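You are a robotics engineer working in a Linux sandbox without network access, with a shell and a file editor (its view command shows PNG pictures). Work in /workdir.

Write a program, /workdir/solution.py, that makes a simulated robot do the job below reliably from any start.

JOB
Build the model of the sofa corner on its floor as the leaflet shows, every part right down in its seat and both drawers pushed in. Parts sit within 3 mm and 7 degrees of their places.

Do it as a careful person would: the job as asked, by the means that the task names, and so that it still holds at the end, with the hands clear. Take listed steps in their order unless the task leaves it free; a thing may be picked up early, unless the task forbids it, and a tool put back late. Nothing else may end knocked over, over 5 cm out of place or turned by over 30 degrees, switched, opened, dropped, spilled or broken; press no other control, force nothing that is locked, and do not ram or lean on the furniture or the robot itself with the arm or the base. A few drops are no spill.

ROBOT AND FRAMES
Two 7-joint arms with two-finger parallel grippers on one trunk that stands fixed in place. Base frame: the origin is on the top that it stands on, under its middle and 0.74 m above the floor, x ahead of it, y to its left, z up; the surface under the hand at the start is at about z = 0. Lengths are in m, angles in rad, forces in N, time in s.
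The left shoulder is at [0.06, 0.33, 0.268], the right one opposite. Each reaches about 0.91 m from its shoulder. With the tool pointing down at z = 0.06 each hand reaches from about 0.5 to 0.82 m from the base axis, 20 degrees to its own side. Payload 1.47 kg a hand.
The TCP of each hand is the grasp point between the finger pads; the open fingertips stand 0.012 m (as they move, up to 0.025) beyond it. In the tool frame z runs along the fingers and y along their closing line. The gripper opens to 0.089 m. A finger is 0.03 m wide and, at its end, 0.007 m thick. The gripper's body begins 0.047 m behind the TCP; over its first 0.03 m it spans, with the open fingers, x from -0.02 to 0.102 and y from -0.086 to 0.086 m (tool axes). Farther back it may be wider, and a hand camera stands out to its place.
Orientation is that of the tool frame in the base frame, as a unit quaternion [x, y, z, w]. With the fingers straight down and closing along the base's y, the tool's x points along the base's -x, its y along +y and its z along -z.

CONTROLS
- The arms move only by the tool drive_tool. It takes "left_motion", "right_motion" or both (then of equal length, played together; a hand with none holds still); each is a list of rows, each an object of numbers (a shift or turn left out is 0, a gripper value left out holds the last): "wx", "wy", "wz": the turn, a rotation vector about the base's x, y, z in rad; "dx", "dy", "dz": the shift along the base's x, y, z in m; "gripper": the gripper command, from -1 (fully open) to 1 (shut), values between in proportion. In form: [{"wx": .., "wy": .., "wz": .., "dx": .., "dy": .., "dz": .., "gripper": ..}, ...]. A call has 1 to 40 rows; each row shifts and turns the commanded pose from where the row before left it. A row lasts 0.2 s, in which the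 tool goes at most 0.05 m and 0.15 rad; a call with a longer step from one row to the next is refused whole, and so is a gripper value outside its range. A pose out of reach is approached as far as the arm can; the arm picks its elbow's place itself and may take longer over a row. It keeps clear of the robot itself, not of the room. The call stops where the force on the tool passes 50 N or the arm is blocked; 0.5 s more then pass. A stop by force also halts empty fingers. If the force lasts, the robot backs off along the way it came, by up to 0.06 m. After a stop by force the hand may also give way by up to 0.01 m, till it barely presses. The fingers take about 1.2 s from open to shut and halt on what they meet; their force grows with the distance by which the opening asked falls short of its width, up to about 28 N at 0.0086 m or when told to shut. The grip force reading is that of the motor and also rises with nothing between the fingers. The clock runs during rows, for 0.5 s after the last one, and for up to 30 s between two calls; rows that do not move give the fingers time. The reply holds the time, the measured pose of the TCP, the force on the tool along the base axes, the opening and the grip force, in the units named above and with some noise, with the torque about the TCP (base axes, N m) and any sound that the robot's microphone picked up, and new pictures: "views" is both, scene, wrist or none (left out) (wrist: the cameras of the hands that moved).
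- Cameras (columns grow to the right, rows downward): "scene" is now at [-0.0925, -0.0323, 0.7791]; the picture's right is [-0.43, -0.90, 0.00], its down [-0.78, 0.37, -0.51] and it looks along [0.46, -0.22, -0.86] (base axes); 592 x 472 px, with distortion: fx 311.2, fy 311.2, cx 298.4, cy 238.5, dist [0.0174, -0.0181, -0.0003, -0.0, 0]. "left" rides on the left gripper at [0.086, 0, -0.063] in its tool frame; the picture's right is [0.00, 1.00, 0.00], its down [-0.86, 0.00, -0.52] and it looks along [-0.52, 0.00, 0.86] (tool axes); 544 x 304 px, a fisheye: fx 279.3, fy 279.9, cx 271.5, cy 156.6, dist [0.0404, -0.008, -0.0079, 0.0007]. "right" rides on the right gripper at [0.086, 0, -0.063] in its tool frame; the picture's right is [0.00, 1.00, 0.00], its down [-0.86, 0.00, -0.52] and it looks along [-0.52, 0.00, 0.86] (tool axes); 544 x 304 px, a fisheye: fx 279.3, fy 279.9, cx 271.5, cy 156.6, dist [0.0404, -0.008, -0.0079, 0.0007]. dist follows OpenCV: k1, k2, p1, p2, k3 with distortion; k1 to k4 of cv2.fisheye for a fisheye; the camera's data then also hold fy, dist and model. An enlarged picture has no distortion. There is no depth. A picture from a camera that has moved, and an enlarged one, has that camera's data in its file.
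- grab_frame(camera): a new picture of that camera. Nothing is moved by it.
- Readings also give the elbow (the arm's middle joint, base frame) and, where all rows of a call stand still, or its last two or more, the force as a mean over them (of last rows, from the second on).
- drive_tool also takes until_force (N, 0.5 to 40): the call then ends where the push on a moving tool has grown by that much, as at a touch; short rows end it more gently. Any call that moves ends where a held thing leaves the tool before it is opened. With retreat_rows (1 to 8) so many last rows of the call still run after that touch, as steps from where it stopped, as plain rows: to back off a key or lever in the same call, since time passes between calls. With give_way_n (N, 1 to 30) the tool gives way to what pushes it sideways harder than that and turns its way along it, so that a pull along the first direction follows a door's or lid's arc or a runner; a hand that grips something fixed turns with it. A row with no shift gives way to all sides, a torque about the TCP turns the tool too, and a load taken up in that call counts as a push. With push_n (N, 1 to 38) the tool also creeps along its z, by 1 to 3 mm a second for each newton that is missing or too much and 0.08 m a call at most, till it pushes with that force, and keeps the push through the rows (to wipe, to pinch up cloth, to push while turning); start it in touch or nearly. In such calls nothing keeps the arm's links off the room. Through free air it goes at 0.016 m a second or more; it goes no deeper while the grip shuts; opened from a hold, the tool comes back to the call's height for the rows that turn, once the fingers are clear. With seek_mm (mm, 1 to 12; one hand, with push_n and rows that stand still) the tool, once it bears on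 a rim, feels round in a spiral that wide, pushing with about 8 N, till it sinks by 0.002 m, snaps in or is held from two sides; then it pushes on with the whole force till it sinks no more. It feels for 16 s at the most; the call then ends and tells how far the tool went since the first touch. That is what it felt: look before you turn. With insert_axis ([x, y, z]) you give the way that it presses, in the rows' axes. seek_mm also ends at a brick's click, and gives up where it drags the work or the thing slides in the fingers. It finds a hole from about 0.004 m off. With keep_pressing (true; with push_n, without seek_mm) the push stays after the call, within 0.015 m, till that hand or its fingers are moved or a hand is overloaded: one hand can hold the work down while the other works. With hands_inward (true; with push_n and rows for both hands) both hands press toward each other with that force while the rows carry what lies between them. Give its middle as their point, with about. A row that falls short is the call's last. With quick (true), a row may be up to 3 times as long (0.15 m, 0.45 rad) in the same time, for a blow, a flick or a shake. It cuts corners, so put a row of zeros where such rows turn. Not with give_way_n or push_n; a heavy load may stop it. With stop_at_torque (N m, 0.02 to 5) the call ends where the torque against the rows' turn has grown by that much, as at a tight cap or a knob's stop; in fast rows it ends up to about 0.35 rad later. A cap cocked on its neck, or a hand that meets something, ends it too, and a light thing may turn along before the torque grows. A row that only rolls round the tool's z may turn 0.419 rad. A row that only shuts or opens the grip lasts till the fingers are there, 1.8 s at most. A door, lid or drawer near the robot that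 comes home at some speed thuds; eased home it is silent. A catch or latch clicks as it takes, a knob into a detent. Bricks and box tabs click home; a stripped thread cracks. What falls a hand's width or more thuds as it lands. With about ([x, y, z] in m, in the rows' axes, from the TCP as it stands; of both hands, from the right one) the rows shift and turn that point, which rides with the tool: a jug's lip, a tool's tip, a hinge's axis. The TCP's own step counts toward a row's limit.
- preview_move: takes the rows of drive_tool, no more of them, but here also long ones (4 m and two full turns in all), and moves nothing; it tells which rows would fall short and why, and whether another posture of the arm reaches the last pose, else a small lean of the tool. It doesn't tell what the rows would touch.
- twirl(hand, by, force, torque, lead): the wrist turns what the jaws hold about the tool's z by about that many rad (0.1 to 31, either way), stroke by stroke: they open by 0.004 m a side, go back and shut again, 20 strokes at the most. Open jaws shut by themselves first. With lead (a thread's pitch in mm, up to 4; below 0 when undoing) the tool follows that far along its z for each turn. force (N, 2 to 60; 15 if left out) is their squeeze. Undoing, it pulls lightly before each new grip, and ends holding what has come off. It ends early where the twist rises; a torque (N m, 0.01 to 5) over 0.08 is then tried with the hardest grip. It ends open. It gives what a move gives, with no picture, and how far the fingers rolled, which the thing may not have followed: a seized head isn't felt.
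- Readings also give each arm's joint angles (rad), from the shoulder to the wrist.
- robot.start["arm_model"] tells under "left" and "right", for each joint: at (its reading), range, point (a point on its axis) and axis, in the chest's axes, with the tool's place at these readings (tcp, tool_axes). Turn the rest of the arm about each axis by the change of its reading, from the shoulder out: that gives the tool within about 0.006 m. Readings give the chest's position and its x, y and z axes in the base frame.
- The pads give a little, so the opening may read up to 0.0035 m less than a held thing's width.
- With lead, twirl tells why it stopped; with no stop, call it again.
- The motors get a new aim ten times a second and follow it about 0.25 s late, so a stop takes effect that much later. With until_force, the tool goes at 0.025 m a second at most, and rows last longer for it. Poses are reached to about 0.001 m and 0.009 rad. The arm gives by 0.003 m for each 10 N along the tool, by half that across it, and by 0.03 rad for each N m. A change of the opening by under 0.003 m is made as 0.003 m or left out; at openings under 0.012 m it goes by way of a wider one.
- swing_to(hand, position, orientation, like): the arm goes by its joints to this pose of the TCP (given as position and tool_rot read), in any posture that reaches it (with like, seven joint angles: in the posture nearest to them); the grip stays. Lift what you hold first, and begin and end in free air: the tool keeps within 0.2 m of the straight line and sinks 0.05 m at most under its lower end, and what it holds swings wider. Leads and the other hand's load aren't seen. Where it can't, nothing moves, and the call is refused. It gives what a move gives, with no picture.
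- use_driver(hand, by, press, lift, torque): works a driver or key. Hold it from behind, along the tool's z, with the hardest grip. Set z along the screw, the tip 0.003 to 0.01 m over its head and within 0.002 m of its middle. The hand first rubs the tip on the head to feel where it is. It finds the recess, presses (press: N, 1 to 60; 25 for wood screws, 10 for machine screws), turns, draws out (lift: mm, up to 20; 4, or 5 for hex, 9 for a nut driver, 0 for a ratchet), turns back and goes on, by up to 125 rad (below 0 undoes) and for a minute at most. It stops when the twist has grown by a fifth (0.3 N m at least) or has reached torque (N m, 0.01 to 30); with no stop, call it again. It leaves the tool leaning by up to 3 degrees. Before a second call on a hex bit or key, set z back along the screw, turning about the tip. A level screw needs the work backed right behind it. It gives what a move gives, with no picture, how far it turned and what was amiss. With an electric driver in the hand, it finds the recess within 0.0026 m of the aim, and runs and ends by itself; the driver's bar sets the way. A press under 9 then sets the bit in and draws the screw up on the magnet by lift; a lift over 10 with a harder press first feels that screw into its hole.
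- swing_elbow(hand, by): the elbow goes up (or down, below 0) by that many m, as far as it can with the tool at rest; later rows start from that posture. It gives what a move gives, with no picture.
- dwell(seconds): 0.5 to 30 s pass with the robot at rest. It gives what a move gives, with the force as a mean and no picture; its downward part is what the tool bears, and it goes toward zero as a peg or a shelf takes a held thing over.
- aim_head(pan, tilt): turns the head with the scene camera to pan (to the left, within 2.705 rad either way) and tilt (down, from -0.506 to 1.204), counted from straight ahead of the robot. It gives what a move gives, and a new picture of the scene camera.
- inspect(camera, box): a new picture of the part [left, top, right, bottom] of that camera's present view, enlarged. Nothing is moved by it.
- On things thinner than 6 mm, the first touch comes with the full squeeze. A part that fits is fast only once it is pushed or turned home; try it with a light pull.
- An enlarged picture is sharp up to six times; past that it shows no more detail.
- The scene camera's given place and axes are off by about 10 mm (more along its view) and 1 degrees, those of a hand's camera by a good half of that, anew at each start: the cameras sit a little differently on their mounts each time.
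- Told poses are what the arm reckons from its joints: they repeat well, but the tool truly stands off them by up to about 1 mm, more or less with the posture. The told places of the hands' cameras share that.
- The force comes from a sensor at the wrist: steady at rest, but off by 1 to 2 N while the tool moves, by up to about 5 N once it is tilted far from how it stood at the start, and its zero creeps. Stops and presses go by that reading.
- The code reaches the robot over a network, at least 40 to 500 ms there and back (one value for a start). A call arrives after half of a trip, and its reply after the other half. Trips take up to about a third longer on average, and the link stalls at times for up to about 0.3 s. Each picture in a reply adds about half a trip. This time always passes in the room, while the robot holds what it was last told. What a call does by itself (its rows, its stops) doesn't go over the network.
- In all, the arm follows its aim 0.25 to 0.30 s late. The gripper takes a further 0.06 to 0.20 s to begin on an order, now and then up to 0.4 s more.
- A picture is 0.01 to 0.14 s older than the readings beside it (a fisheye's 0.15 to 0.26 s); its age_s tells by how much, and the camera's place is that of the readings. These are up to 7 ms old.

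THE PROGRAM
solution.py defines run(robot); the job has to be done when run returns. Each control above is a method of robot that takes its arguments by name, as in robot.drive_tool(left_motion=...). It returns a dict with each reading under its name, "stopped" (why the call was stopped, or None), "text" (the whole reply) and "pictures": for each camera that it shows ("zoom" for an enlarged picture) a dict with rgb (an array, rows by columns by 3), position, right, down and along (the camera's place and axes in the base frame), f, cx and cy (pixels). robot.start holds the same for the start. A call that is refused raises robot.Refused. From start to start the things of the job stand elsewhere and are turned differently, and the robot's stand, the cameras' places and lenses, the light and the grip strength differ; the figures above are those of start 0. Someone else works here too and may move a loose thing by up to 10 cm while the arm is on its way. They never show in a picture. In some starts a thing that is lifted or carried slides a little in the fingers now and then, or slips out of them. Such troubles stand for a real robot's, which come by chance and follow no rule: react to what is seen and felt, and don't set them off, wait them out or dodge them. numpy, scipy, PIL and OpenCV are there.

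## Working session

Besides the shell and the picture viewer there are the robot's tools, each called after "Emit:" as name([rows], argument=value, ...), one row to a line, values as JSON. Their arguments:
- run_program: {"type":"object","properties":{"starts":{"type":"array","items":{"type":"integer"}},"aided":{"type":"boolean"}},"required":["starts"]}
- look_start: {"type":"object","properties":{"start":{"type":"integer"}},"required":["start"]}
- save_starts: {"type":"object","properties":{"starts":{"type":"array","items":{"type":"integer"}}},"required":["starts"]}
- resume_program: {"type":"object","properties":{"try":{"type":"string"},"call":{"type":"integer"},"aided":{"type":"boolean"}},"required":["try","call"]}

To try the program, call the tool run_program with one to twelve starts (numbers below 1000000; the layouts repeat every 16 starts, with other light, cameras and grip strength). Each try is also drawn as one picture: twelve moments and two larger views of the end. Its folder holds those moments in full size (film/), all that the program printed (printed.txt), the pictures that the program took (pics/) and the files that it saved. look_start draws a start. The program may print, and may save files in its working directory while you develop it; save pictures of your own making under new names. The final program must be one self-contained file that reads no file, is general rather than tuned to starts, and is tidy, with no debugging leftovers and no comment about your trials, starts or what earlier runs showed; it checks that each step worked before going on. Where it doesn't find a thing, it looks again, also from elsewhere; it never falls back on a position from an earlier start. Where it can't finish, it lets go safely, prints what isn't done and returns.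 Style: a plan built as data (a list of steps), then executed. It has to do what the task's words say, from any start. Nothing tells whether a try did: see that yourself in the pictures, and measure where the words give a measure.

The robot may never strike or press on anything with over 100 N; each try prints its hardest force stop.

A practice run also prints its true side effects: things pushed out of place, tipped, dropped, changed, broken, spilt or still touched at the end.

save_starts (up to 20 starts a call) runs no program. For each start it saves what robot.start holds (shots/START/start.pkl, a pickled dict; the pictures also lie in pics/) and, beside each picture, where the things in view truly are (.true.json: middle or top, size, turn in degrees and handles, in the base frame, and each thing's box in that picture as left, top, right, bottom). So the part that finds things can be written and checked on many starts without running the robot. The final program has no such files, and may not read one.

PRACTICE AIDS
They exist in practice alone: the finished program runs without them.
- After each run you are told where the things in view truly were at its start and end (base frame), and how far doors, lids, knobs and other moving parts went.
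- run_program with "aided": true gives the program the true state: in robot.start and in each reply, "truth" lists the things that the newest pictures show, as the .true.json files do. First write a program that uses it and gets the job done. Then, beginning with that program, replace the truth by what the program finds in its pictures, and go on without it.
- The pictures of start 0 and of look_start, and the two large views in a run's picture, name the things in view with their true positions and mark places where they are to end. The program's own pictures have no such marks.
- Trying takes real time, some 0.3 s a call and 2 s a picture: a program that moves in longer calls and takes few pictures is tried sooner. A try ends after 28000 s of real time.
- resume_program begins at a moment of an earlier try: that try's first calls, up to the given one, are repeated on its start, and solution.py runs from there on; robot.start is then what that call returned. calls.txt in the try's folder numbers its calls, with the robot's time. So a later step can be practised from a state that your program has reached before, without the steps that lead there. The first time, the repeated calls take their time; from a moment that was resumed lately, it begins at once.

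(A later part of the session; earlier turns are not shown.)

```bash
cd /workdir && ls . src dev runs && wc -l src/*.py && cat src/a_geometry.py src/b_space.py
```

```text
.:
dev
pics
runs
shots
solution.py
src
start0

dev:
base.py
build.py
data.py
dims.py
floorfit.pkl
floorfit2.pkl
floorfit3.pkl
gn.py
kin.py
lib.py
mkset.py
mont.py
pm.py
prev_out.pkl
s1.py
s10.py
s11.py
s12.py
s13.py
s14.py
s15.py
s2.py
s3.py
s4.py
s5.py
s6.py
s7.py
s8.py
s9.py
set
t1.py
t10.py
t11.py
t12.py
t2.py
t3.py
t3b.py
t4.py
t5.py
t6.py
t7.py
t8.py
t9.py
vis.py
x1.py
x2.py
x3.py
x4.py
x5.py

runs:
002_start1
003_start4
004_start4
005_start8
006_start7
007_start4
008_start4
009_start4
010_start4
011_start4
012_start4
013_start0
014_start1
014_start2
014_start3
014_start4
014_start5
014_start6
014_start7
014_start8
015_start10
015_start11
015_start12
015_start13
015_start14
015_start15
015_start9
016_start7
017_start5
017_start9

src:
a_geometry.py
b_space.py
c_view.py
d_parts.py
e_robot.py
f_sight.py
fa_spot.py
g_moves.py
h_survey.py
  179 src/a_geometry.py
  173 src/b_space.py
  181 src/c_view.py
  124 src/d_parts.py
  183 src/e_robot.py
   82 src/f_sight.py
  189 src/fa_spot.py
  145 src/g_moves.py
  121 src/h_survey.py
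 1377 total
import itertools
from dataclasses import dataclass, field

import cv2
import numpy as np
from scipy.optimize import least_squares
from scipy.spatial import ConvexHull
from scipy.spatial.transform import Rotation

MM = 1e-3
DEG = np.pi / 180
BOTH = (-1, 1)
UP = np.array([0.0, 0.0, 1.0])
inv = np.linalg.inv
norm = np.linalg.norm


# ---------------------------------------------------------------------------
# Frames: 4 x 4 matrices
# ---------------------------------------------------------------------------

def frame(position=(0, 0, 0), turn=(0, 0, 0)):
    """A frame from its origin and a rotation vector or matrix."""
    T = np.eye(4)
    T[:3, 3] = position
    T[:3, :3] = turn if np.ndim(turn) == 2 else Rotation.from_rotvec(turn).as_matrix()
    return T


def upright(x, y, z=0.0, yaw=0.0):
    return frame((x, y, z), (0, 0, yaw))


def twist(v):
    return frame(v[:3], v[3:])


def turn_of(T):
    return Rotation.from_matrix(T[:3, :3]).as_rotvec()


def yaw_of(T):
    return np.arctan2(T[1, 0] - T[0, 1], T[0, 0] + T[1, 1])


def apply(T, points):
    return np.asarray(points) @ T[:3, :3].T + T[:3, 3]


def shifted(T, step):
    return frame(step) @ T


def raised(T, height):
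    return shifted(T, (0, 0, height))


def unit(v):
    return v / np.maximum(norm(v, axis=-1, keepdims=True), 1e-12)


def dot(a, b):
    return (a * b).sum(-1)


def wrap(angle):
    return (angle + np.pi) % (2 * np.pi) - np.pi


# ---------------------------------------------------------------------------
# Shapes: convex solids and outlines on their faces (sizes in mm)
# ---------------------------------------------------------------------------

OUTLINE, CREASE, HOLE = range(3)


class Solid:
    """A convex body with its faces and edges."""

    def __init__(self, points, creases=True, outlined=True):
        points = np.asarray(points, float) * MM
        hull = ConvexHull(points)
        normals = hull.equations[:, :3]
        one, two = np.repeat(np.arange(len(normals)), 3), hull.neighbors.ravel()
        bend = dot(normals[one], normals[two])
        keep = (one < two) & (bend < 1 - 1e-8) & outlined
        self.corners = points[hull.vertices]
        self.planes = np.unique(hull.equations.round(7), axis=0)
        self.edges = np.stack([points[hull.simplices[:, [1, 2, 0]].ravel()],
                               points[hull.simplices[:, [2, 0, 1]].ravel()],
                               normals[one], normals[two]], 1)[keep]
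        self.sharp = (bend < 0.5)[keep] & creases

    def blocks(self, eye, ends):
        """Which of the lines from the eye to these points pass through the body."""
        height = self.planes[:, :3] @ eye + self.planes[:, 3]
        rate = (ends - eye) @ self.planes[:, :3].T
        at = -height / np.where(np.abs(rate) < 1e-12, 1e-12, rate)
        enter = np.where(rate < 0, at, 0).max(1)
        return np.maximum(enter, 0) < np.minimum(np.where(rate >= 0, at, 1).min(1), 1)


def box(x, y, z, rounded=0.0, **looks):
    """A box over the ranges x, y and z."""
    low, high = np.array([x, y, z], float).T
    corners = np.array(list(itertools.product(*zip(low + rounded, high - rounded))))
    if not rounded:
        return Solid(corners, **looks)
    octant = unit(np.array([v for v in itertools.product(range(4), repeat=3) if sum(v) == 3], float))
    signs = np.sign(corners - (low + high) / 2)
    return Solid((corners[:, None] + rounded * signs[:, None] * octant).reshape(-1, 3), False)


def circle(x, y, z, radius, sides=32):
    angles = np.arange(sides) * 2 * np.pi / sides
    return np.c_[x + radius * np.cos(angles), y + radius * np.sin(angles), np.full(sides, z)]


def rectangle(x, y, z, width, depth):
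    return [(x + i * width / 2, y + j * depth / 2, z) for i, j in ((-1, -1), (1, -1), (1, 1), (-1, 1))]


def turned(profile, x=0.0, y=0.0, sides=32, creases=False, **looks):
    """A convex body of revolution from (height, radius) pairs."""
    return Solid(np.vstack([circle(x, y, z, r, sides) for z, r in profile]), creases, **looks)


def span(size, middle=0.0):
    return middle - size / 2, middle + size / 2


class Shape:
    """Solids, and dark holes in their faces (corners counter-clockwise, seen from outside)."""

    def __init__(self, solids, holes=()):
        self.solids = solids
        edges = [s.edges for s in solids]
        kinds = [np.where(s.sharp, CREASE, OUTLINE) for s in solids]
        for hole in holes:
            ring = np.asarray(hole, float) * MM
            normal = np.tile(unit(np.cross(ring[1] - ring[0], ring[2] - ring[1])), (len(ring), 1))
            edges.append(np.stack([ring, np.roll(ring, -1, 0), normal, normal], 1))
            kinds.append(np.full(len(ring), HOLE))
        self.edges, self.kinds = np.concatenate(edges), np.concatenate(kinds)
        self.corners = np.vstack([s.corners for s in solids])
        self.low, self.high = self.corners.min(0), self.corners.max(0)
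        self.middle = (self.low + self.high) / 2
        self.radius = norm(self.corners - self.middle, axis=1).max()

    def blocks(self, eye, ends):
        hit = np.zeros(len(ends), bool)
        along = unit(ends - eye)
        near = norm(np.cross(self.middle - eye, along), axis=1) < self.radius
        if near.any():
            for solid in self.solids:
                hit[near] |= solid.blocks(eye, ends[near])
        return hit

    def contour(self, eye, step):
        """Points on the edges that the eye sees, with outward direction, share of length and kind."""
        a, b, one, two = self.edges.transpose(1, 0, 2)
        sight = unit(eye - a)
        faces = np.array([dot(sight, one), dot(sight, two)])
        rim = (faces[0] > 0) != (faces[1] > 0)
        seen = rim | ((faces.min(0) > 0.12) & (self.kinds != OUTLINE))
        across = np.cross(b - a, sight)[seen]
        kind = np.where(rim, OUTLINE, self.kinds)[seen]
        outward = unit(across) * np.where((kind == HOLE) | (dot(across, (one + two)[seen]) > 0), 1, -1)[:, None]
        length = norm(across, axis=1) / step
        count = np.maximum(1, np.round(length)).astype(int)
        index = np.repeat(np.arange(len(count)), count)
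        part = (np.arange(len(index)) - np.repeat(np.cumsum(count) - count, count) + 0.5) / count[index]
        points = a[seen][index] + part[:, None] * (b - a)[seen][index]
        outward, kind, share = outward[index], kind[index], (length / count)[index]
        ray = unit(points - eye)
        probe = points + np.where(kind[:, None] == OUTLINE, 0.3 * MM * outward + 4 * MM * ray, -0.6 * MM * ray)
        keep = share > 0.04
        keep[keep] = ~self.blocks(eye, probe[keep])
        return points[keep], outward[keep], share[keep], kind[keep]


# ---------------------------------------------------------------------------
# Room taken up by things: blocks with round edges, each a 5 x 3 array of
# middle, three half sides and radius
# ---------------------------------------------------------------------------

def block(x, y, z, radius=0.0):
    """A block over the ranges x, y and z (mm)."""
    low, high = np.sort([x, y, z], axis=1).T * MM
    return np.vstack([(low + high) / 2, np.diag((high - low) / 2 - radius * MM), [radius * MM, 0, 0]])


def capsule(a, b, radius):
    a, b = np.broadcast_arrays(np.asarray(a, float), b)
    return np.stack([(a + b) / 2, (b - a) / 2, 0 * a, 0 * a, 0 * a + (radius, 0, 0)], -2)


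def carried(T, blocks):
    """The blocks at one frame, or at each of many."""
    moved = np.asarray(blocks) @ np.swapaxes(T[..., None, :3, :3], -1, -2)
    moved[..., 0, :] += T[..., None, :3, 3]
    moved[..., 4, :] = np.asarray(blocks)[..., 4, :]
    return moved


def as_cover(blocks):
    """The blocks as things that hide what lies behind them: (shape, pose) pairs."""
    signs = np.array(list(itertools.product(BOTH, repeat=3)))
    ball = unit(np.array([v for v in itertools.product((-1, 0, 1), repeat=3) if any(v)], float))
    clouds = [(b[0] + signs @ b[1:4])[:, None] + 1.05 * b[4, 0] * ball for b in blocks]
    return [(Shape([Solid(np.unique(cloud.reshape(-1, 3) / MM, axis=0), outlined=False)]), np.eye(4)) for cloud in clouds]


def nearest(blocks, points):
    """The points of the blocks' cores that are nearest to these."""
    middle, sides = blocks[..., 0, :], blocks[..., 1:4, :]
    share = np.einsum("...ij,...j->...i", sides, points - middle) / (dot(sides, sides) + 1e-12)
    return middle + np.einsum("...i,...ij->...j", np.clip(share, -1, 1), sides)


def clearance(blocks, others, far=0.03):
    """For each set of blocks the least gap to the others, up to far; below 0 where they meet."""
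    flat = blocks.reshape(-1, 5, 3)
    gaps = np.full(len(flat), far)
    extent = np.abs(flat[:, 1:4]).sum(1) + flat[:, 4, :1] + far
    low, high = (flat[:, 0] - extent).T.copy(), (flat[:, 0] + extent).T.copy()
    for other in others:
        size = np.abs(other[1:4]).sum(0) + other[4, 0]
        near = np.flatnonzero((low < (other[0] + size)[:, None]).all(0) & (high > (other[0] - size)[:, None]).all(0))
        if not len(near):
            continue
        a = flat[near]
        here = a[:, 0]
        for _ in range(4):
            there = nearest(other, here)
            here = nearest(a, there)
        sides = np.concatenate([a[:, 1:4], np.broadcast_to(other[1:4], (len(a), 3, 3))], 1)
        axes = unit(np.concatenate([sides, (here - there)[:, None]], 1).round(7))
        apart = np.abs(dot(axes, (a[:, 0] - other[0])[:, None])) - np.abs(axes @ sides.transpose(0, 2, 1)).sum(2)
        apart = np.where(dot(axes, axes) > 0.5, apart, -far).max(1)
        gaps[near] = np.minimum(gaps[near], apart - a[:, 4, 0] - other[4, 0])
    return gaps.reshape(blocks.shape[:-2]).min(-1)


# ---------------------------------------------------------------------------
# The hand and the arm
# ---------------------------------------------------------------------------

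OPEN = 0.0888
DOWN = frame(turn=(0, np.pi, 0))


def fingertip(gap):
    """How far the fingertips stand beyond the TCP."""
    return np.sqrt(0.0575 ** 2 - (gap / 2 - 0.008) ** 2) - 0.0326


def finger_ranges(gap):
    inner, tip = gap / 2 / MM, fingertip(gap) / MM
    return [((-x, x), sorted((side * y0, side * y1)), z) for side in (-1, 1) for x, y0, y1, z in (
        (16, inner, inner + 7, (tip - 38, tip)),
        (8, inner + 7, inner + 14, (tip - 38, tip - 10)),
        (16, inner, inner + 28, (tip - 54, tip - 36)))]


def hand_blocks(gap):
    """Fingers, knuckles, body and camera in the tool frame."""
    return np.array([block(*ranges) for ranges in finger_ranges(gap)] + [
        block((-20, 20), span(gap / MM + 84), (-105, fingertip(gap) / MM - 54), 8),
        block((-40, 40), (-55, 55), (-160, -75), 25),
        block((-62, -30), (-25, 25), (-115, -72), 5),
        block((20, 104), (-24, 24), (-100, -47), 5)])


class Chain:
    """The joints of one arm. All methods take many postures at once."""

    def __init__(self, model, chest):
        self.zero = np.array(model["at"])
        self.low, self.high = np.array(model["range"]).T
        self.points = apply(chest, model["point"])
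        self.axes = unit(np.array(model["axis"]) @ chest[:3, :3].T)
        self.tool = chest @ frame(model["tcp"], Rotation.from_matrix(np.array(model["tool_axes"]).T).as_matrix())
        self.cross = np.cross(np.eye(3), self.axes[:, None])
        self.foot = self.points[0] * (1, 1, 0)
        self.sense = np.sign(self.axes[0, 2])

    def forward(self, q):
        """Tool frames, and the joints' points and axes."""
        q = np.atleast_2d(q) - self.zero
        turns = (np.eye(3) + np.sin(q)[..., None, None] * self.cross
                 + (1 - np.cos(q))[..., None, None] * (self.cross @ self.cross))
        T = np.tile(np.eye(4), (len(q), 1, 1))
        points, axes = np.empty((2, len(q), 7, 3))
        for i in range(7):
            points[:, i] = T[:, :3, :3] @ self.points[i] + T[:, :3, 3]
            axes[:, i] = T[:, :3, :3] @ self.axes[i]
            T[:, :3, :3] = T[:, :3, :3] @ turns[:, i]
            T[:, :3, 3] = points[:, i] - T[:, :3, :3] @ self.points[i]
        return T @ self.tool, points, axes

    def solve(self, goals, q, rounds):
        """Postures for these tool frames, reached from q by the least motion, and what they miss by."""
        for _ in range(rounds):
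            T, points, axes = self.forward(q)
            turn = Rotation.from_matrix(goals[:, :3, :3] @ T[:, :3, :3].transpose(0, 2, 1)).as_rotvec()
            miss = np.c_[goals[:, :3, 3] - T[:, :3, 3], 0.25 * turn]
            rates = np.concatenate([np.cross(axes, T[:, None, :3, 3] - points), 0.25 * axes], 2)
            step = (rates @ np.linalg.solve(rates.transpose(0, 2, 1) @ rates + 2e-4 * np.eye(6), miss[..., None]))[..., 0]
            q = q + step / np.maximum(1, np.abs(step).max(1, keepdims=True) / 0.5)
        return q, norm(miss, axis=1)

    def follow(self, paths, q):
        """The postures along paths of tool frames, and the most that each path is missed by."""
        q = np.broadcast_to(q, (len(paths), 7))
        postures, worst = [], np.zeros(len(paths))
        for goals in paths.transpose(1, 0, 2, 3):
            q, miss = self.solve(goals, q, 3)
            postures.append(q)
            worst = np.maximum(worst, miss)
        return np.stack(postures, 1), worst

    def leeway(self, q):
        return np.minimum(q - self.low, self.high - q).min(-1)

    def poised(self, bearing, roll=0.0):
        """The posture with the elbow up and the tool high and pointing down, toward this bearing."""
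        return np.stack(np.broadcast_arrays(self.sense * bearing, -0.1, 0.0, 1.85, 0.0, 1.39, roll), -1)

    def above(self, tools):
        """The poised posture with the bearing and the yaw of a tool frame, or of each of many."""
        where = tools[..., :3, 3] - self.foot
        bearing = np.arctan2(where[..., 1], where[..., 0])
        yaw = np.arctan2(tools[..., 1, 0] + tools[..., 0, 1], tools[..., 0, 0] - tools[..., 1, 1])
        bearing = np.clip(bearing, -1.5, 1.5)
        return self.poised(bearing, np.clip(self.sense * wrap(bearing - yaw), -2.9, 2.9))

    def links(self, q):
        """Blocks of the column and upper arm (four), and of the elbow, forearm and wrist."""
        T, points, axes = self.forward(q)
        shoulder, bend, elbow, wrist, roll = points[:, [0, 2, 3, 4, 6]].transpose(1, 0, 2)
        forearm = wrist + 0.2 * axes[:, 4] * np.sign(dot(axes[:, 4], elbow - wrist))[:, None]
        motor, crank = shoulder + self.sense * 0.08 * axes[:, 1], elbow - self.sense * 0.08 * axes[:, 3]
        return np.stack([capsule(self.foot, shoulder, 0.055),
                         capsule(motor, motor + 0.12 * unit(bend - shoulder), 0.055),
                         capsule(shoulder, motor, 0.055),
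                         capsule(shoulder, bend, 0.052),
                         capsule(elbow, crank, 0.054),
                         capsule(crank, forearm + 0.7 * (crank - elbow), 0.048),
                         capsule(forearm, wrist, 0.052),
                         capsule(wrist - 0.04 * axes[:, 5], wrist + 0.04 * axes[:, 5], 0.05),
                         capsule(roll - 0.11 * T[:, :3, 2], roll, 0.045)], 1)
```

```bash
cd /workdir && cat src/c_view.py src/d_parts.py
```

```text
# ---------------------------------------------------------------------------
# Pictures, and the fit of shapes to their edges
# ---------------------------------------------------------------------------

class View:
    """A picture with its camera; fix is the camera's true frame in its told one."""

    def __init__(self, picture, fix=np.eye(4), cover=()):
        self.rgb = picture.get("rgb")
        self.size = np.array(self.rgb.shape[1::-1])
        axes = np.array([picture["right"], picture["down"], picture["along"]]).T
        self.told = frame(picture["position"], Rotation.from_matrix(axes).as_matrix())
        self.T = self.told @ fix
        self.focal = np.array([picture["f"], picture.get("fy", picture["f"])])
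        self.centre = np.array([picture["cx"], picture["cy"]])
        self.lens, self.dist = picture.get("model"), picture.get("dist")
        self.cover = list(cover)
        self.bounds = np.array([(0, 0), self.size - 1], float)
        self._smooth = None

    @property
    def eye(self):
        return self.T[:3, 3]

    def pixel(self, local):
        """Pixels of points given in the camera's frame."""
        side, depth = local[..., :2], local[..., 2:]
        if self.lens == "fisheye":
            off = np.maximum(norm(side, axis=-1, keepdims=True), 1e-9)
            angle = np.arctan2(off, depth)
            plane = side / off * angle * np.polyval([*self.dist[3::-1], 1], np.minimum(angle ** 2, 1.7))
        else:
            plane = side / np.maximum(depth, 1e-4)
            if self.lens:
                plane = plane * np.polyval([*self.dist[1::-1], 1], np.minimum(dot(plane, plane), 2))[..., None]
        return plane * self.focal + self.centre

    def project(self, points):
        return self.pixel(apply(inv(self.T), points))

    def holds(self, pixels, margin=0):
        return ((pixels > self.bounds[0] + margin) & (pixels < self.bounds[1] - margin)).all(-1)

    def covered(self, points, cover=()):
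        """Which points lie behind the fingers or other known things."""
        hit = np.zeros(len(points), bool)
        for shape, T in [*self.cover, *cover]:
            hit |= shape.blocks(apply(inv(T), self.eye), apply(inv(T), points))
        return hit

    @property
    def smooth(self):
        if self._smooth is None:
            self._smooth = cv2.GaussianBlur(self.rgb.astype(np.float32), (0, 0), 0.8)
        return self._smooth


def sample(image, pixels):
    pixels = np.atleast_3d(pixels).astype(np.float32) if pixels.ndim == 3 else pixels[None].astype(np.float32)
    return cv2.remap(image, pixels[..., 0], pixels[..., 1], cv2.INTER_LINEAR, borderMode=cv2.BORDER_REPLICATE)


class Edges:
    """The contour of a shape in one view, with the picture's edge strength across it."""

    def __init__(self, view, shape, local, reach, cover=(), count=220):
        eye = inv(local)[:3, 3]
        self.view = view
        self.scale = view.focal[0] / norm(apply(local, shape.middle))
        self.step = max(3 / self.scale, min(shape.radius * 9 / count, 9 / self.scale))
        points, outward, share, kind = shape.contour(eye, self.step)
        pixels = view.pixel(apply(local, points))
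        keep = view.holds(pixels, 3)
        ray = unit(points - eye)
        for side in (-1, 1):
            probes = points + side * 0.7 * MM * outward - 1.5 * MM * ray
            keep[keep] = ~view.covered(apply(view.T @ local, probes[keep]), cover)
        self.seen = share[keep].sum() / max(share.sum(), 1e-9)
        self.points, self.share, self.kind, self.pixels = points[keep], share[keep], kind[keep], pixels[keep]
        tangent = np.cross(outward, ray)[keep]
        along = unit(view.pixel(apply(local, self.points + 1e-4 * tangent)) - self.pixels)
        self.normal = along[:, ::-1] * (1, -1)
        out = view.pixel(apply(local, self.points + 1e-4 * outward[keep])) - self.pixels
        self.normal *= np.sign(dot(self.normal, out))[:, None]
        half = int(reach * self.scale) + 4
        self.offsets = np.arange(-half, half + 1.0)
        self.strength = np.zeros((len(self.points), len(self.offsets)))
        if len(self.points):
            line = self.pixels[:, None] + self.offsets[:, None] * self.normal[:, None]
            colour = sum(sample(view.smooth, line + k * along[:, None]) for k in (-2.0, 0.0, 2.0)) / 3 + 12
            slope = np.gradient(colour, axis=1) / norm(colour.mean(1) + 12, axis=1)[:, None, None]
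            shade = dot(slope, unit(colour))
            tint = norm(slope - shade[..., None] * unit(colour), axis=2)
            self.strength = np.hypot(shade, 4 * tint)
            self.strength[self.kind == HOLE] = np.maximum(shade[self.kind == HOLE], 0)

    def moved(self, local):
        """How far the points go along their normals (pixels) with the shape at another place."""
        return dot(self.view.pixel(apply(local, self.points)) - self.pixels, self.normal)

    def peaks(self, width):
        """Per point the best edge near the contour: its offset and how distinct it is (0 to 1)."""
        s = self.strength
        crest = (s[:, 1:-1] >= s[:, :-2]) & (s[:, 1:-1] > s[:, 2:])
        merit = crest * distinct(s[:, 1:-1]) * np.exp(-0.5 * (self.offsets[1:-1] / width) ** 2)
        rows, best = np.arange(len(s)), merit.argmax(1) + 1
        left, top, right = s[rows, best - 1], s[rows, best], s[rows, best + 1]
        fine = 0.5 * (right - left) / np.maximum(2 * top - left - right, 1e-9)
        return self.offsets[best] + np.clip(fine, -0.5, 0.5), distinct(top) * (merit.max(1) > 0)

    def ridge(self, blur):
        """The edge strength less its surroundings, smoothed by so many pixels."""
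        s = distinct(self.strength).astype(np.float32)
        wide = [cv2.GaussianBlur(s, (2 * int(3 * w) + 1, 1), w, borderType=cv2.BORDER_REPLICATE)
                for w in (blur, 3 * blur + 3)]
        return wide[0] - 0.7 * wide[1]


def distinct(strength):
    return strength ** 2 / (strength ** 2 + 0.016 ** 2)


@dataclass
class Fit:
    x: np.ndarray
    match: float            # share of the contour that lies on an edge of the picture
    seen: float             # share of the contour that is in view
    spread: np.ndarray      # standard error of x
    evidence: float = 0.0   # length of the contour that lies on edges, less that which doesn't (m)


def fit(views, shape, place, x, slack, cover=(), search=None, widths=(1.2, 0.7, 0.4, 0.3, 0.3)):
    """Find the numbers x for which the shape at place(view, x), in the camera's frame, lies on the edges.

    slack tells how far each number may be off, search gives a grid of steps to try first.
    """
    x, slack = np.array(x, float), np.array(slack, float)
    prior = x.copy()

    def linear(reach):
        edges = [Edges(v, shape, place(v, x), reach, cover) for v in views]
        edges = [e for e in edges if len(e.points) > 5]
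        rates = [np.stack([e.moved(place(e.view, x + 1e-4 * d)) for d in np.eye(len(x))], 1) / 1e-4 for e in edges]
        return edges, rates

    if search is not None:
        steps, reach, blur = search
        merit = -0.002 * ((steps / slack) ** 2).sum(1)
        edges, rates = linear(reach)
        for e, rate in zip(edges, rates):
            at = np.clip(np.round(steps @ rate.T - e.offsets[0]), 0, len(e.offsets) - 1).astype(int)
            values = e.ridge(max(1.0, blur * e.scale))[np.arange(len(rate)), at]
            merit += values @ e.share / e.share.sum() / len(edges)
        x += steps[merit.argmax()]
    result = Fit(x, 0.0, 0.0, slack)
    for width in widths:
        edges, rates = linear(3 * width * MM)
        if not edges:
            return Fit(x, 0.0, 0.0, slack)
        soft = np.concatenate([np.full(len(e.points), max(width * MM * e.scale, 1.0)) for e in edges])
        found = [e.peaks(max(width * MM * e.scale, 1.0)) for e in edges]
        offset, clear = (np.concatenate(c) for c in zip(*found))
        share, rate = np.concatenate([e.share for e in edges]), np.vstack(rates)
        step = np.zeros(len(x))
        for _ in range(4):
            weight = 0.3 * share * clear / (1 + ((offset - rate @ step) / (0.7 * soft)) ** 2) ** 2
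            hold = (rate.T * weight) @ rate + np.diag(slack ** -2.0)
            step = np.linalg.solve(hold, (rate.T * weight) @ offset + (prior - x) / slack ** 2)
        x = x + step
        on = clear * (np.abs(offset - rate @ step) < 0.5 + soft)
        length = np.concatenate([e.share * e.step for e in edges])
        result = Fit(x, on @ share / share.sum(), max(e.seen for e in edges), np.sqrt(np.diag(inv(hold))), (2 * on - 1) @ length)
    return result


def grid(*axes):
    """All steps for a search, from (range either way, spacing) for each number."""
    ticks = [np.arange(-round(r / s), round(r / s) + 1) * s for r, s in axes]
    return np.stack(np.meshgrid(*ticks, indexing="ij"), -1).reshape(-1, len(axes))


# ---------------------------------------------------------------------------
# The kit (mm). Each part has its origin in the middle of its underside,
# x to the right and y to the back as it stands in the model.
# ---------------------------------------------------------------------------

X, Y, Z = range(3)
ROUND = 0

# Colours as they differ from the table's: log red/green, log green/blue, log brightness.
BEECH, YELLOW, BRASS = (0.08, 0.10, -0.15), (0.03, 0.80, 0.0), (0.11, 0.44, -0.2)
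GREY, BLUE, DARK, BLACK = (-0.07, -0.14, 0.1), (-0.2, -0.3, 0.1), (-0.05, -0.22, -0.9), (0.0, -0.07, -1.3)
GREEN, TEAL, BROWN = (-0.32, -0.06, 0.0), (-0.45, -0.16, -0.6), (0.11, -0.05, -0.55)


@dataclass(eq=False)
class Kind:
    name: str
    shape: Shape
    colours: tuple = ()
    grips: tuple = ()       # (closing axis, x, y and z range of what the pads can bear on)
    turns: int = 1          # in how many ways it can be turned on the spot and look the same
    lowest: float = 2.0     # how near to its underside the fingertips may come in its seat
    falls: tuple = ()       # the sides that it can come to lie on

    def __post_init__(self):
        self.blocks = np.array([block(*np.c_[s.corners.min(0), s.corners.max(0)] / MM) for s in self.shape.solids])
        self.bulk = block(*np.c_[self.shape.low, self.shape.high] / MM)[None]
        self.rests = [np.eye(4)] + [self.lying_on(side) for side in self.falls]

    def lying_on(self, side):
        """Its pose on the table, with that side down and its middle over the origin."""
        planes = ConvexHull(self.shape.corners).equations
        nearness = planes[:, :3] @ side / -(planes[:, :3] @ self.shape.middle + planes[:, 3])
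        down = unit(planes[nearness > nearness.max() * (1 - 1e-6), :3].mean(0))
        T = frame(turn=Rotation.align_vectors([-UP], [down])[0].as_matrix())
        return shifted(T, -np.r_[apply(T, self.shape.middle)[:2], apply(T, self.shape.corners)[:, 2].min()])


@dataclass(eq=False)
class Thing:
    kind: Kind
    pose: np.ndarray

    @property
    def middle(self):
        return apply(self.pose, self.kind.shape.middle)

    @property
    def corners(self):
        return apply(self.pose, self.kind.shape.corners)

    @property
    def blocks(self):
        return carried(self.pose, self.kind.blocks)


def cushion(name, size, axes, holes, **more):
    flat = [span(length - 6, middle) for length, middle in zip(size, (0, 0, size[2] / 2))]
    whole = [span(size[0]), span(size[1]), (0, size[2])]
    grips = [(axis, *flat[:axis], whole[axis], *flat[axis + 1:]) for axis in axes]
    return Kind(name, Shape([box(*whole, rounded=4)], holes), [YELLOW], grips, **more)


def pin(x, y, foot, top, radius=3.0):
    return turned([(foot, radius), (top - 2, radius), (top, radius - 1.3)], x, y, 16)


def sockets(*places):
    return [circle(x, y, 0, 3.4, 12)[::-1] for x, y in places]


def on_front(outline):
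    """An outline drawn on a level face, stood up so that it faces the front."""
    return np.array(outline)[:, [0, 2, 1]]


FRONT, REAR, SIDE, HEAD = (0, -1, 0), (0, 1, 0), (1, 0, 0), (0, 0, 1)
BASE_PINS = [(s * x, y) for s in BOTH for x, y in ((14.7, -8.2), (50.7, -8.2), (75.2, -19.2), (75.2, 2.8), (55, 21.2))]
BUTTONS = [on_front(circle(6.43 * k, z, -7.35, 1.95, 8)) for k in range(-9, 10, 2) for z in (24.9, 38.9)]

FLOOR = Kind("floor", Shape(
    [box((-150, 209), (-141, 80), (0, 30), outlined=False)],
    [circle(66 * i, 17 * j, 30, 4.45, 16) for i in BOTH for j in BOTH]
    + [rectangle(32 * i, -94, 30, 12.65, 48.6) for i in BOTH]
    + [rectangle(0, 66, 30, 200.9, 12.75), rectangle(152, 26, 30, 100.8, 40.7), circle(-120, 22, 30, 16.3)]))
LEG = Kind("leg", Shape([turned([(0, 3.2), (1, 4.15), (10.6, 4.15)]), turned([(10.6, 4.4), (21.5, 6.5), (32.4, 6.5)]),
                         pin(0, 0, 32.4, 39, 3.5)]),
           [BEECH], [(X, span(13), span(4), (21.5, 32.4))], ROUND, lowest=14, falls=[FRONT])
BASE = Kind("base", Shape([box(span(167.8), span(57.8), (0, 16), rounded=3)] + [pin(x, y, 16, 23.8) for x, y in BASE_PINS],
                          sockets(*itertools.product((-66, 66), (-17, 17)))),
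            [YELLOW], [(Y, span(162), span(57.8), (2.5, 13.5))])
PAD = cushion("pad", (63.8, 40.8, 13.9), (X, Y), sockets((-18, 0), (18, 0)), turns=2, falls=[HEAD])
BACK = cushion("back", (167.8, 14.7, 50), (Y, Z, X), BUTTONS + sockets((-55, 0), (55, 0)), lowest=18, falls=[FRONT, REAR])
ARMREST = cushion("armrest", (16.9, 40.8, 32.2), (X, Y, Z), sockets((0, -11), (0, 11)), turns=2, lowest=16, falls=[SIDE])
TRESTLE = Kind("trestle", Shape([box(span(12), span(48), (0, 12.5)), box(span(12), span(48), (34, 41.4)), pin(0, 0, 41.4, 50)]
                                + [box(span(12), span(4.9, 21.55 * s), (12.5, 34)) for s in BOTH]),
               [GREY], [(Y, span(12), span(48), (0, 41.4)), (X, span(12), span(48), (34, 41.4))], 2, lowest=16, falls=[SIDE])
TOP = Kind("table top", Shape([box(span(103.7), span(53.6), (0, 8.5))]),
           [GREEN], [(Y, span(103.7), span(53.6), (0, 8.5))], 2, lowest=1)
STAND = Kind("lamp stand", Shape([turned([(0, 16), (11.5, 16)], creases=True), turned([(82, 5.9), (100, 5.9)], creases=True),
                                  turned([(11.5, 11), (82, 4.5)], outlined=False), pin(0, 0, 100, 112)]),
             [BRASS], [(X, span(11.8), span(4), (82, 100))], ROUND, falls=[FRONT])
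SHADE = Kind("lampshade", Shape([turned([(0, 18), (27, 17.1)], creases=True)], sockets((0, 0))),
             [GREY], [(X, span(35.5), span(4), (0, 27))], ROUND, falls=[FRONT, HEAD])
SIDEBOARD = Kind("sideboard", Shape([Solid(rectangle(0, 0, 0, 97.4, 37.4) + rectangle(0, 0, 1.3, 100, 40) + rectangle(0, 0, 77.4, 100, 40))],
                                    [circle(26, 0, 77.4, 7.5)] + [on_front(rectangle(24 * s, 56.5, -20, 44, 21)) for s in BOTH]),
                 [DARK, BLACK], [(Y, span(100), span(40), (0, 77.4)), (Z, span(100), span(40), (0, 77.4))], lowest=14, falls=[FRONT, REAR])
VASE = Kind("vase", Shape([turned([(0, 6.7), (8.2, 6.7)]), turned([(8.2, 7), (13.6, 9.5), (23.8, 9.5), (30.5, 4.7)]),
                           turned([(30.5, 4.7), (36.8, 5.85)], creases=True)]),
            [TEAL], [(X, span(19), span(4), (13.6, 23.8))], ROUND, lowest=11, falls=[FRONT])
DRAWER = Kind("drawer", Shape([box(span(42.8), (-11, 24), (0, 19.7)), box(span(12), (-24, -11), (4.5, 15.3))]),
              [DARK], [(X, span(12), (-24, -11), (4.5, 15.3)), (X, span(42.8), (-11, 24), (0, 19.7))], lowest=-4)
WINDOW = Kind("window", Shape([box(span(200), span(12), (0, 139))]),
              [GREY, BLUE], [(Y, span(200), span(12), (0, 139))], 2)
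WINDOW.rests = [upright(0, 0, 6.5 * MM)]

WINDOW_RACK = Kind("window rack", Shape([box(span(220), span(40), (0, 16))]), [BROWN], turns=2)
LEG_RACK = Kind("leg rack", Shape([box(span(160), span(40), (0, 16))], [circle(20 * k, 0, 16, 4.9, 12) for k in (-3, -1, 1, 3)]),
                [BROWN], turns=2)
LEAFLET = Kind("leaflet", Shape([Solid([(210 * s, y + t, z) for s in BOTH for y, z in ((0, 0), (151, 262)) for t in (0, 4)], False)]))
LEAFLET.blocks = np.vstack([carried(frame(turn=(-30 * DEG, 0, 0)), [block(span(424), (-2, 6), (0, 306))]),
                            [block(span(424), (0, 195), (0, 5)), block(span(300), (80, 195), (0, 140))]])
```

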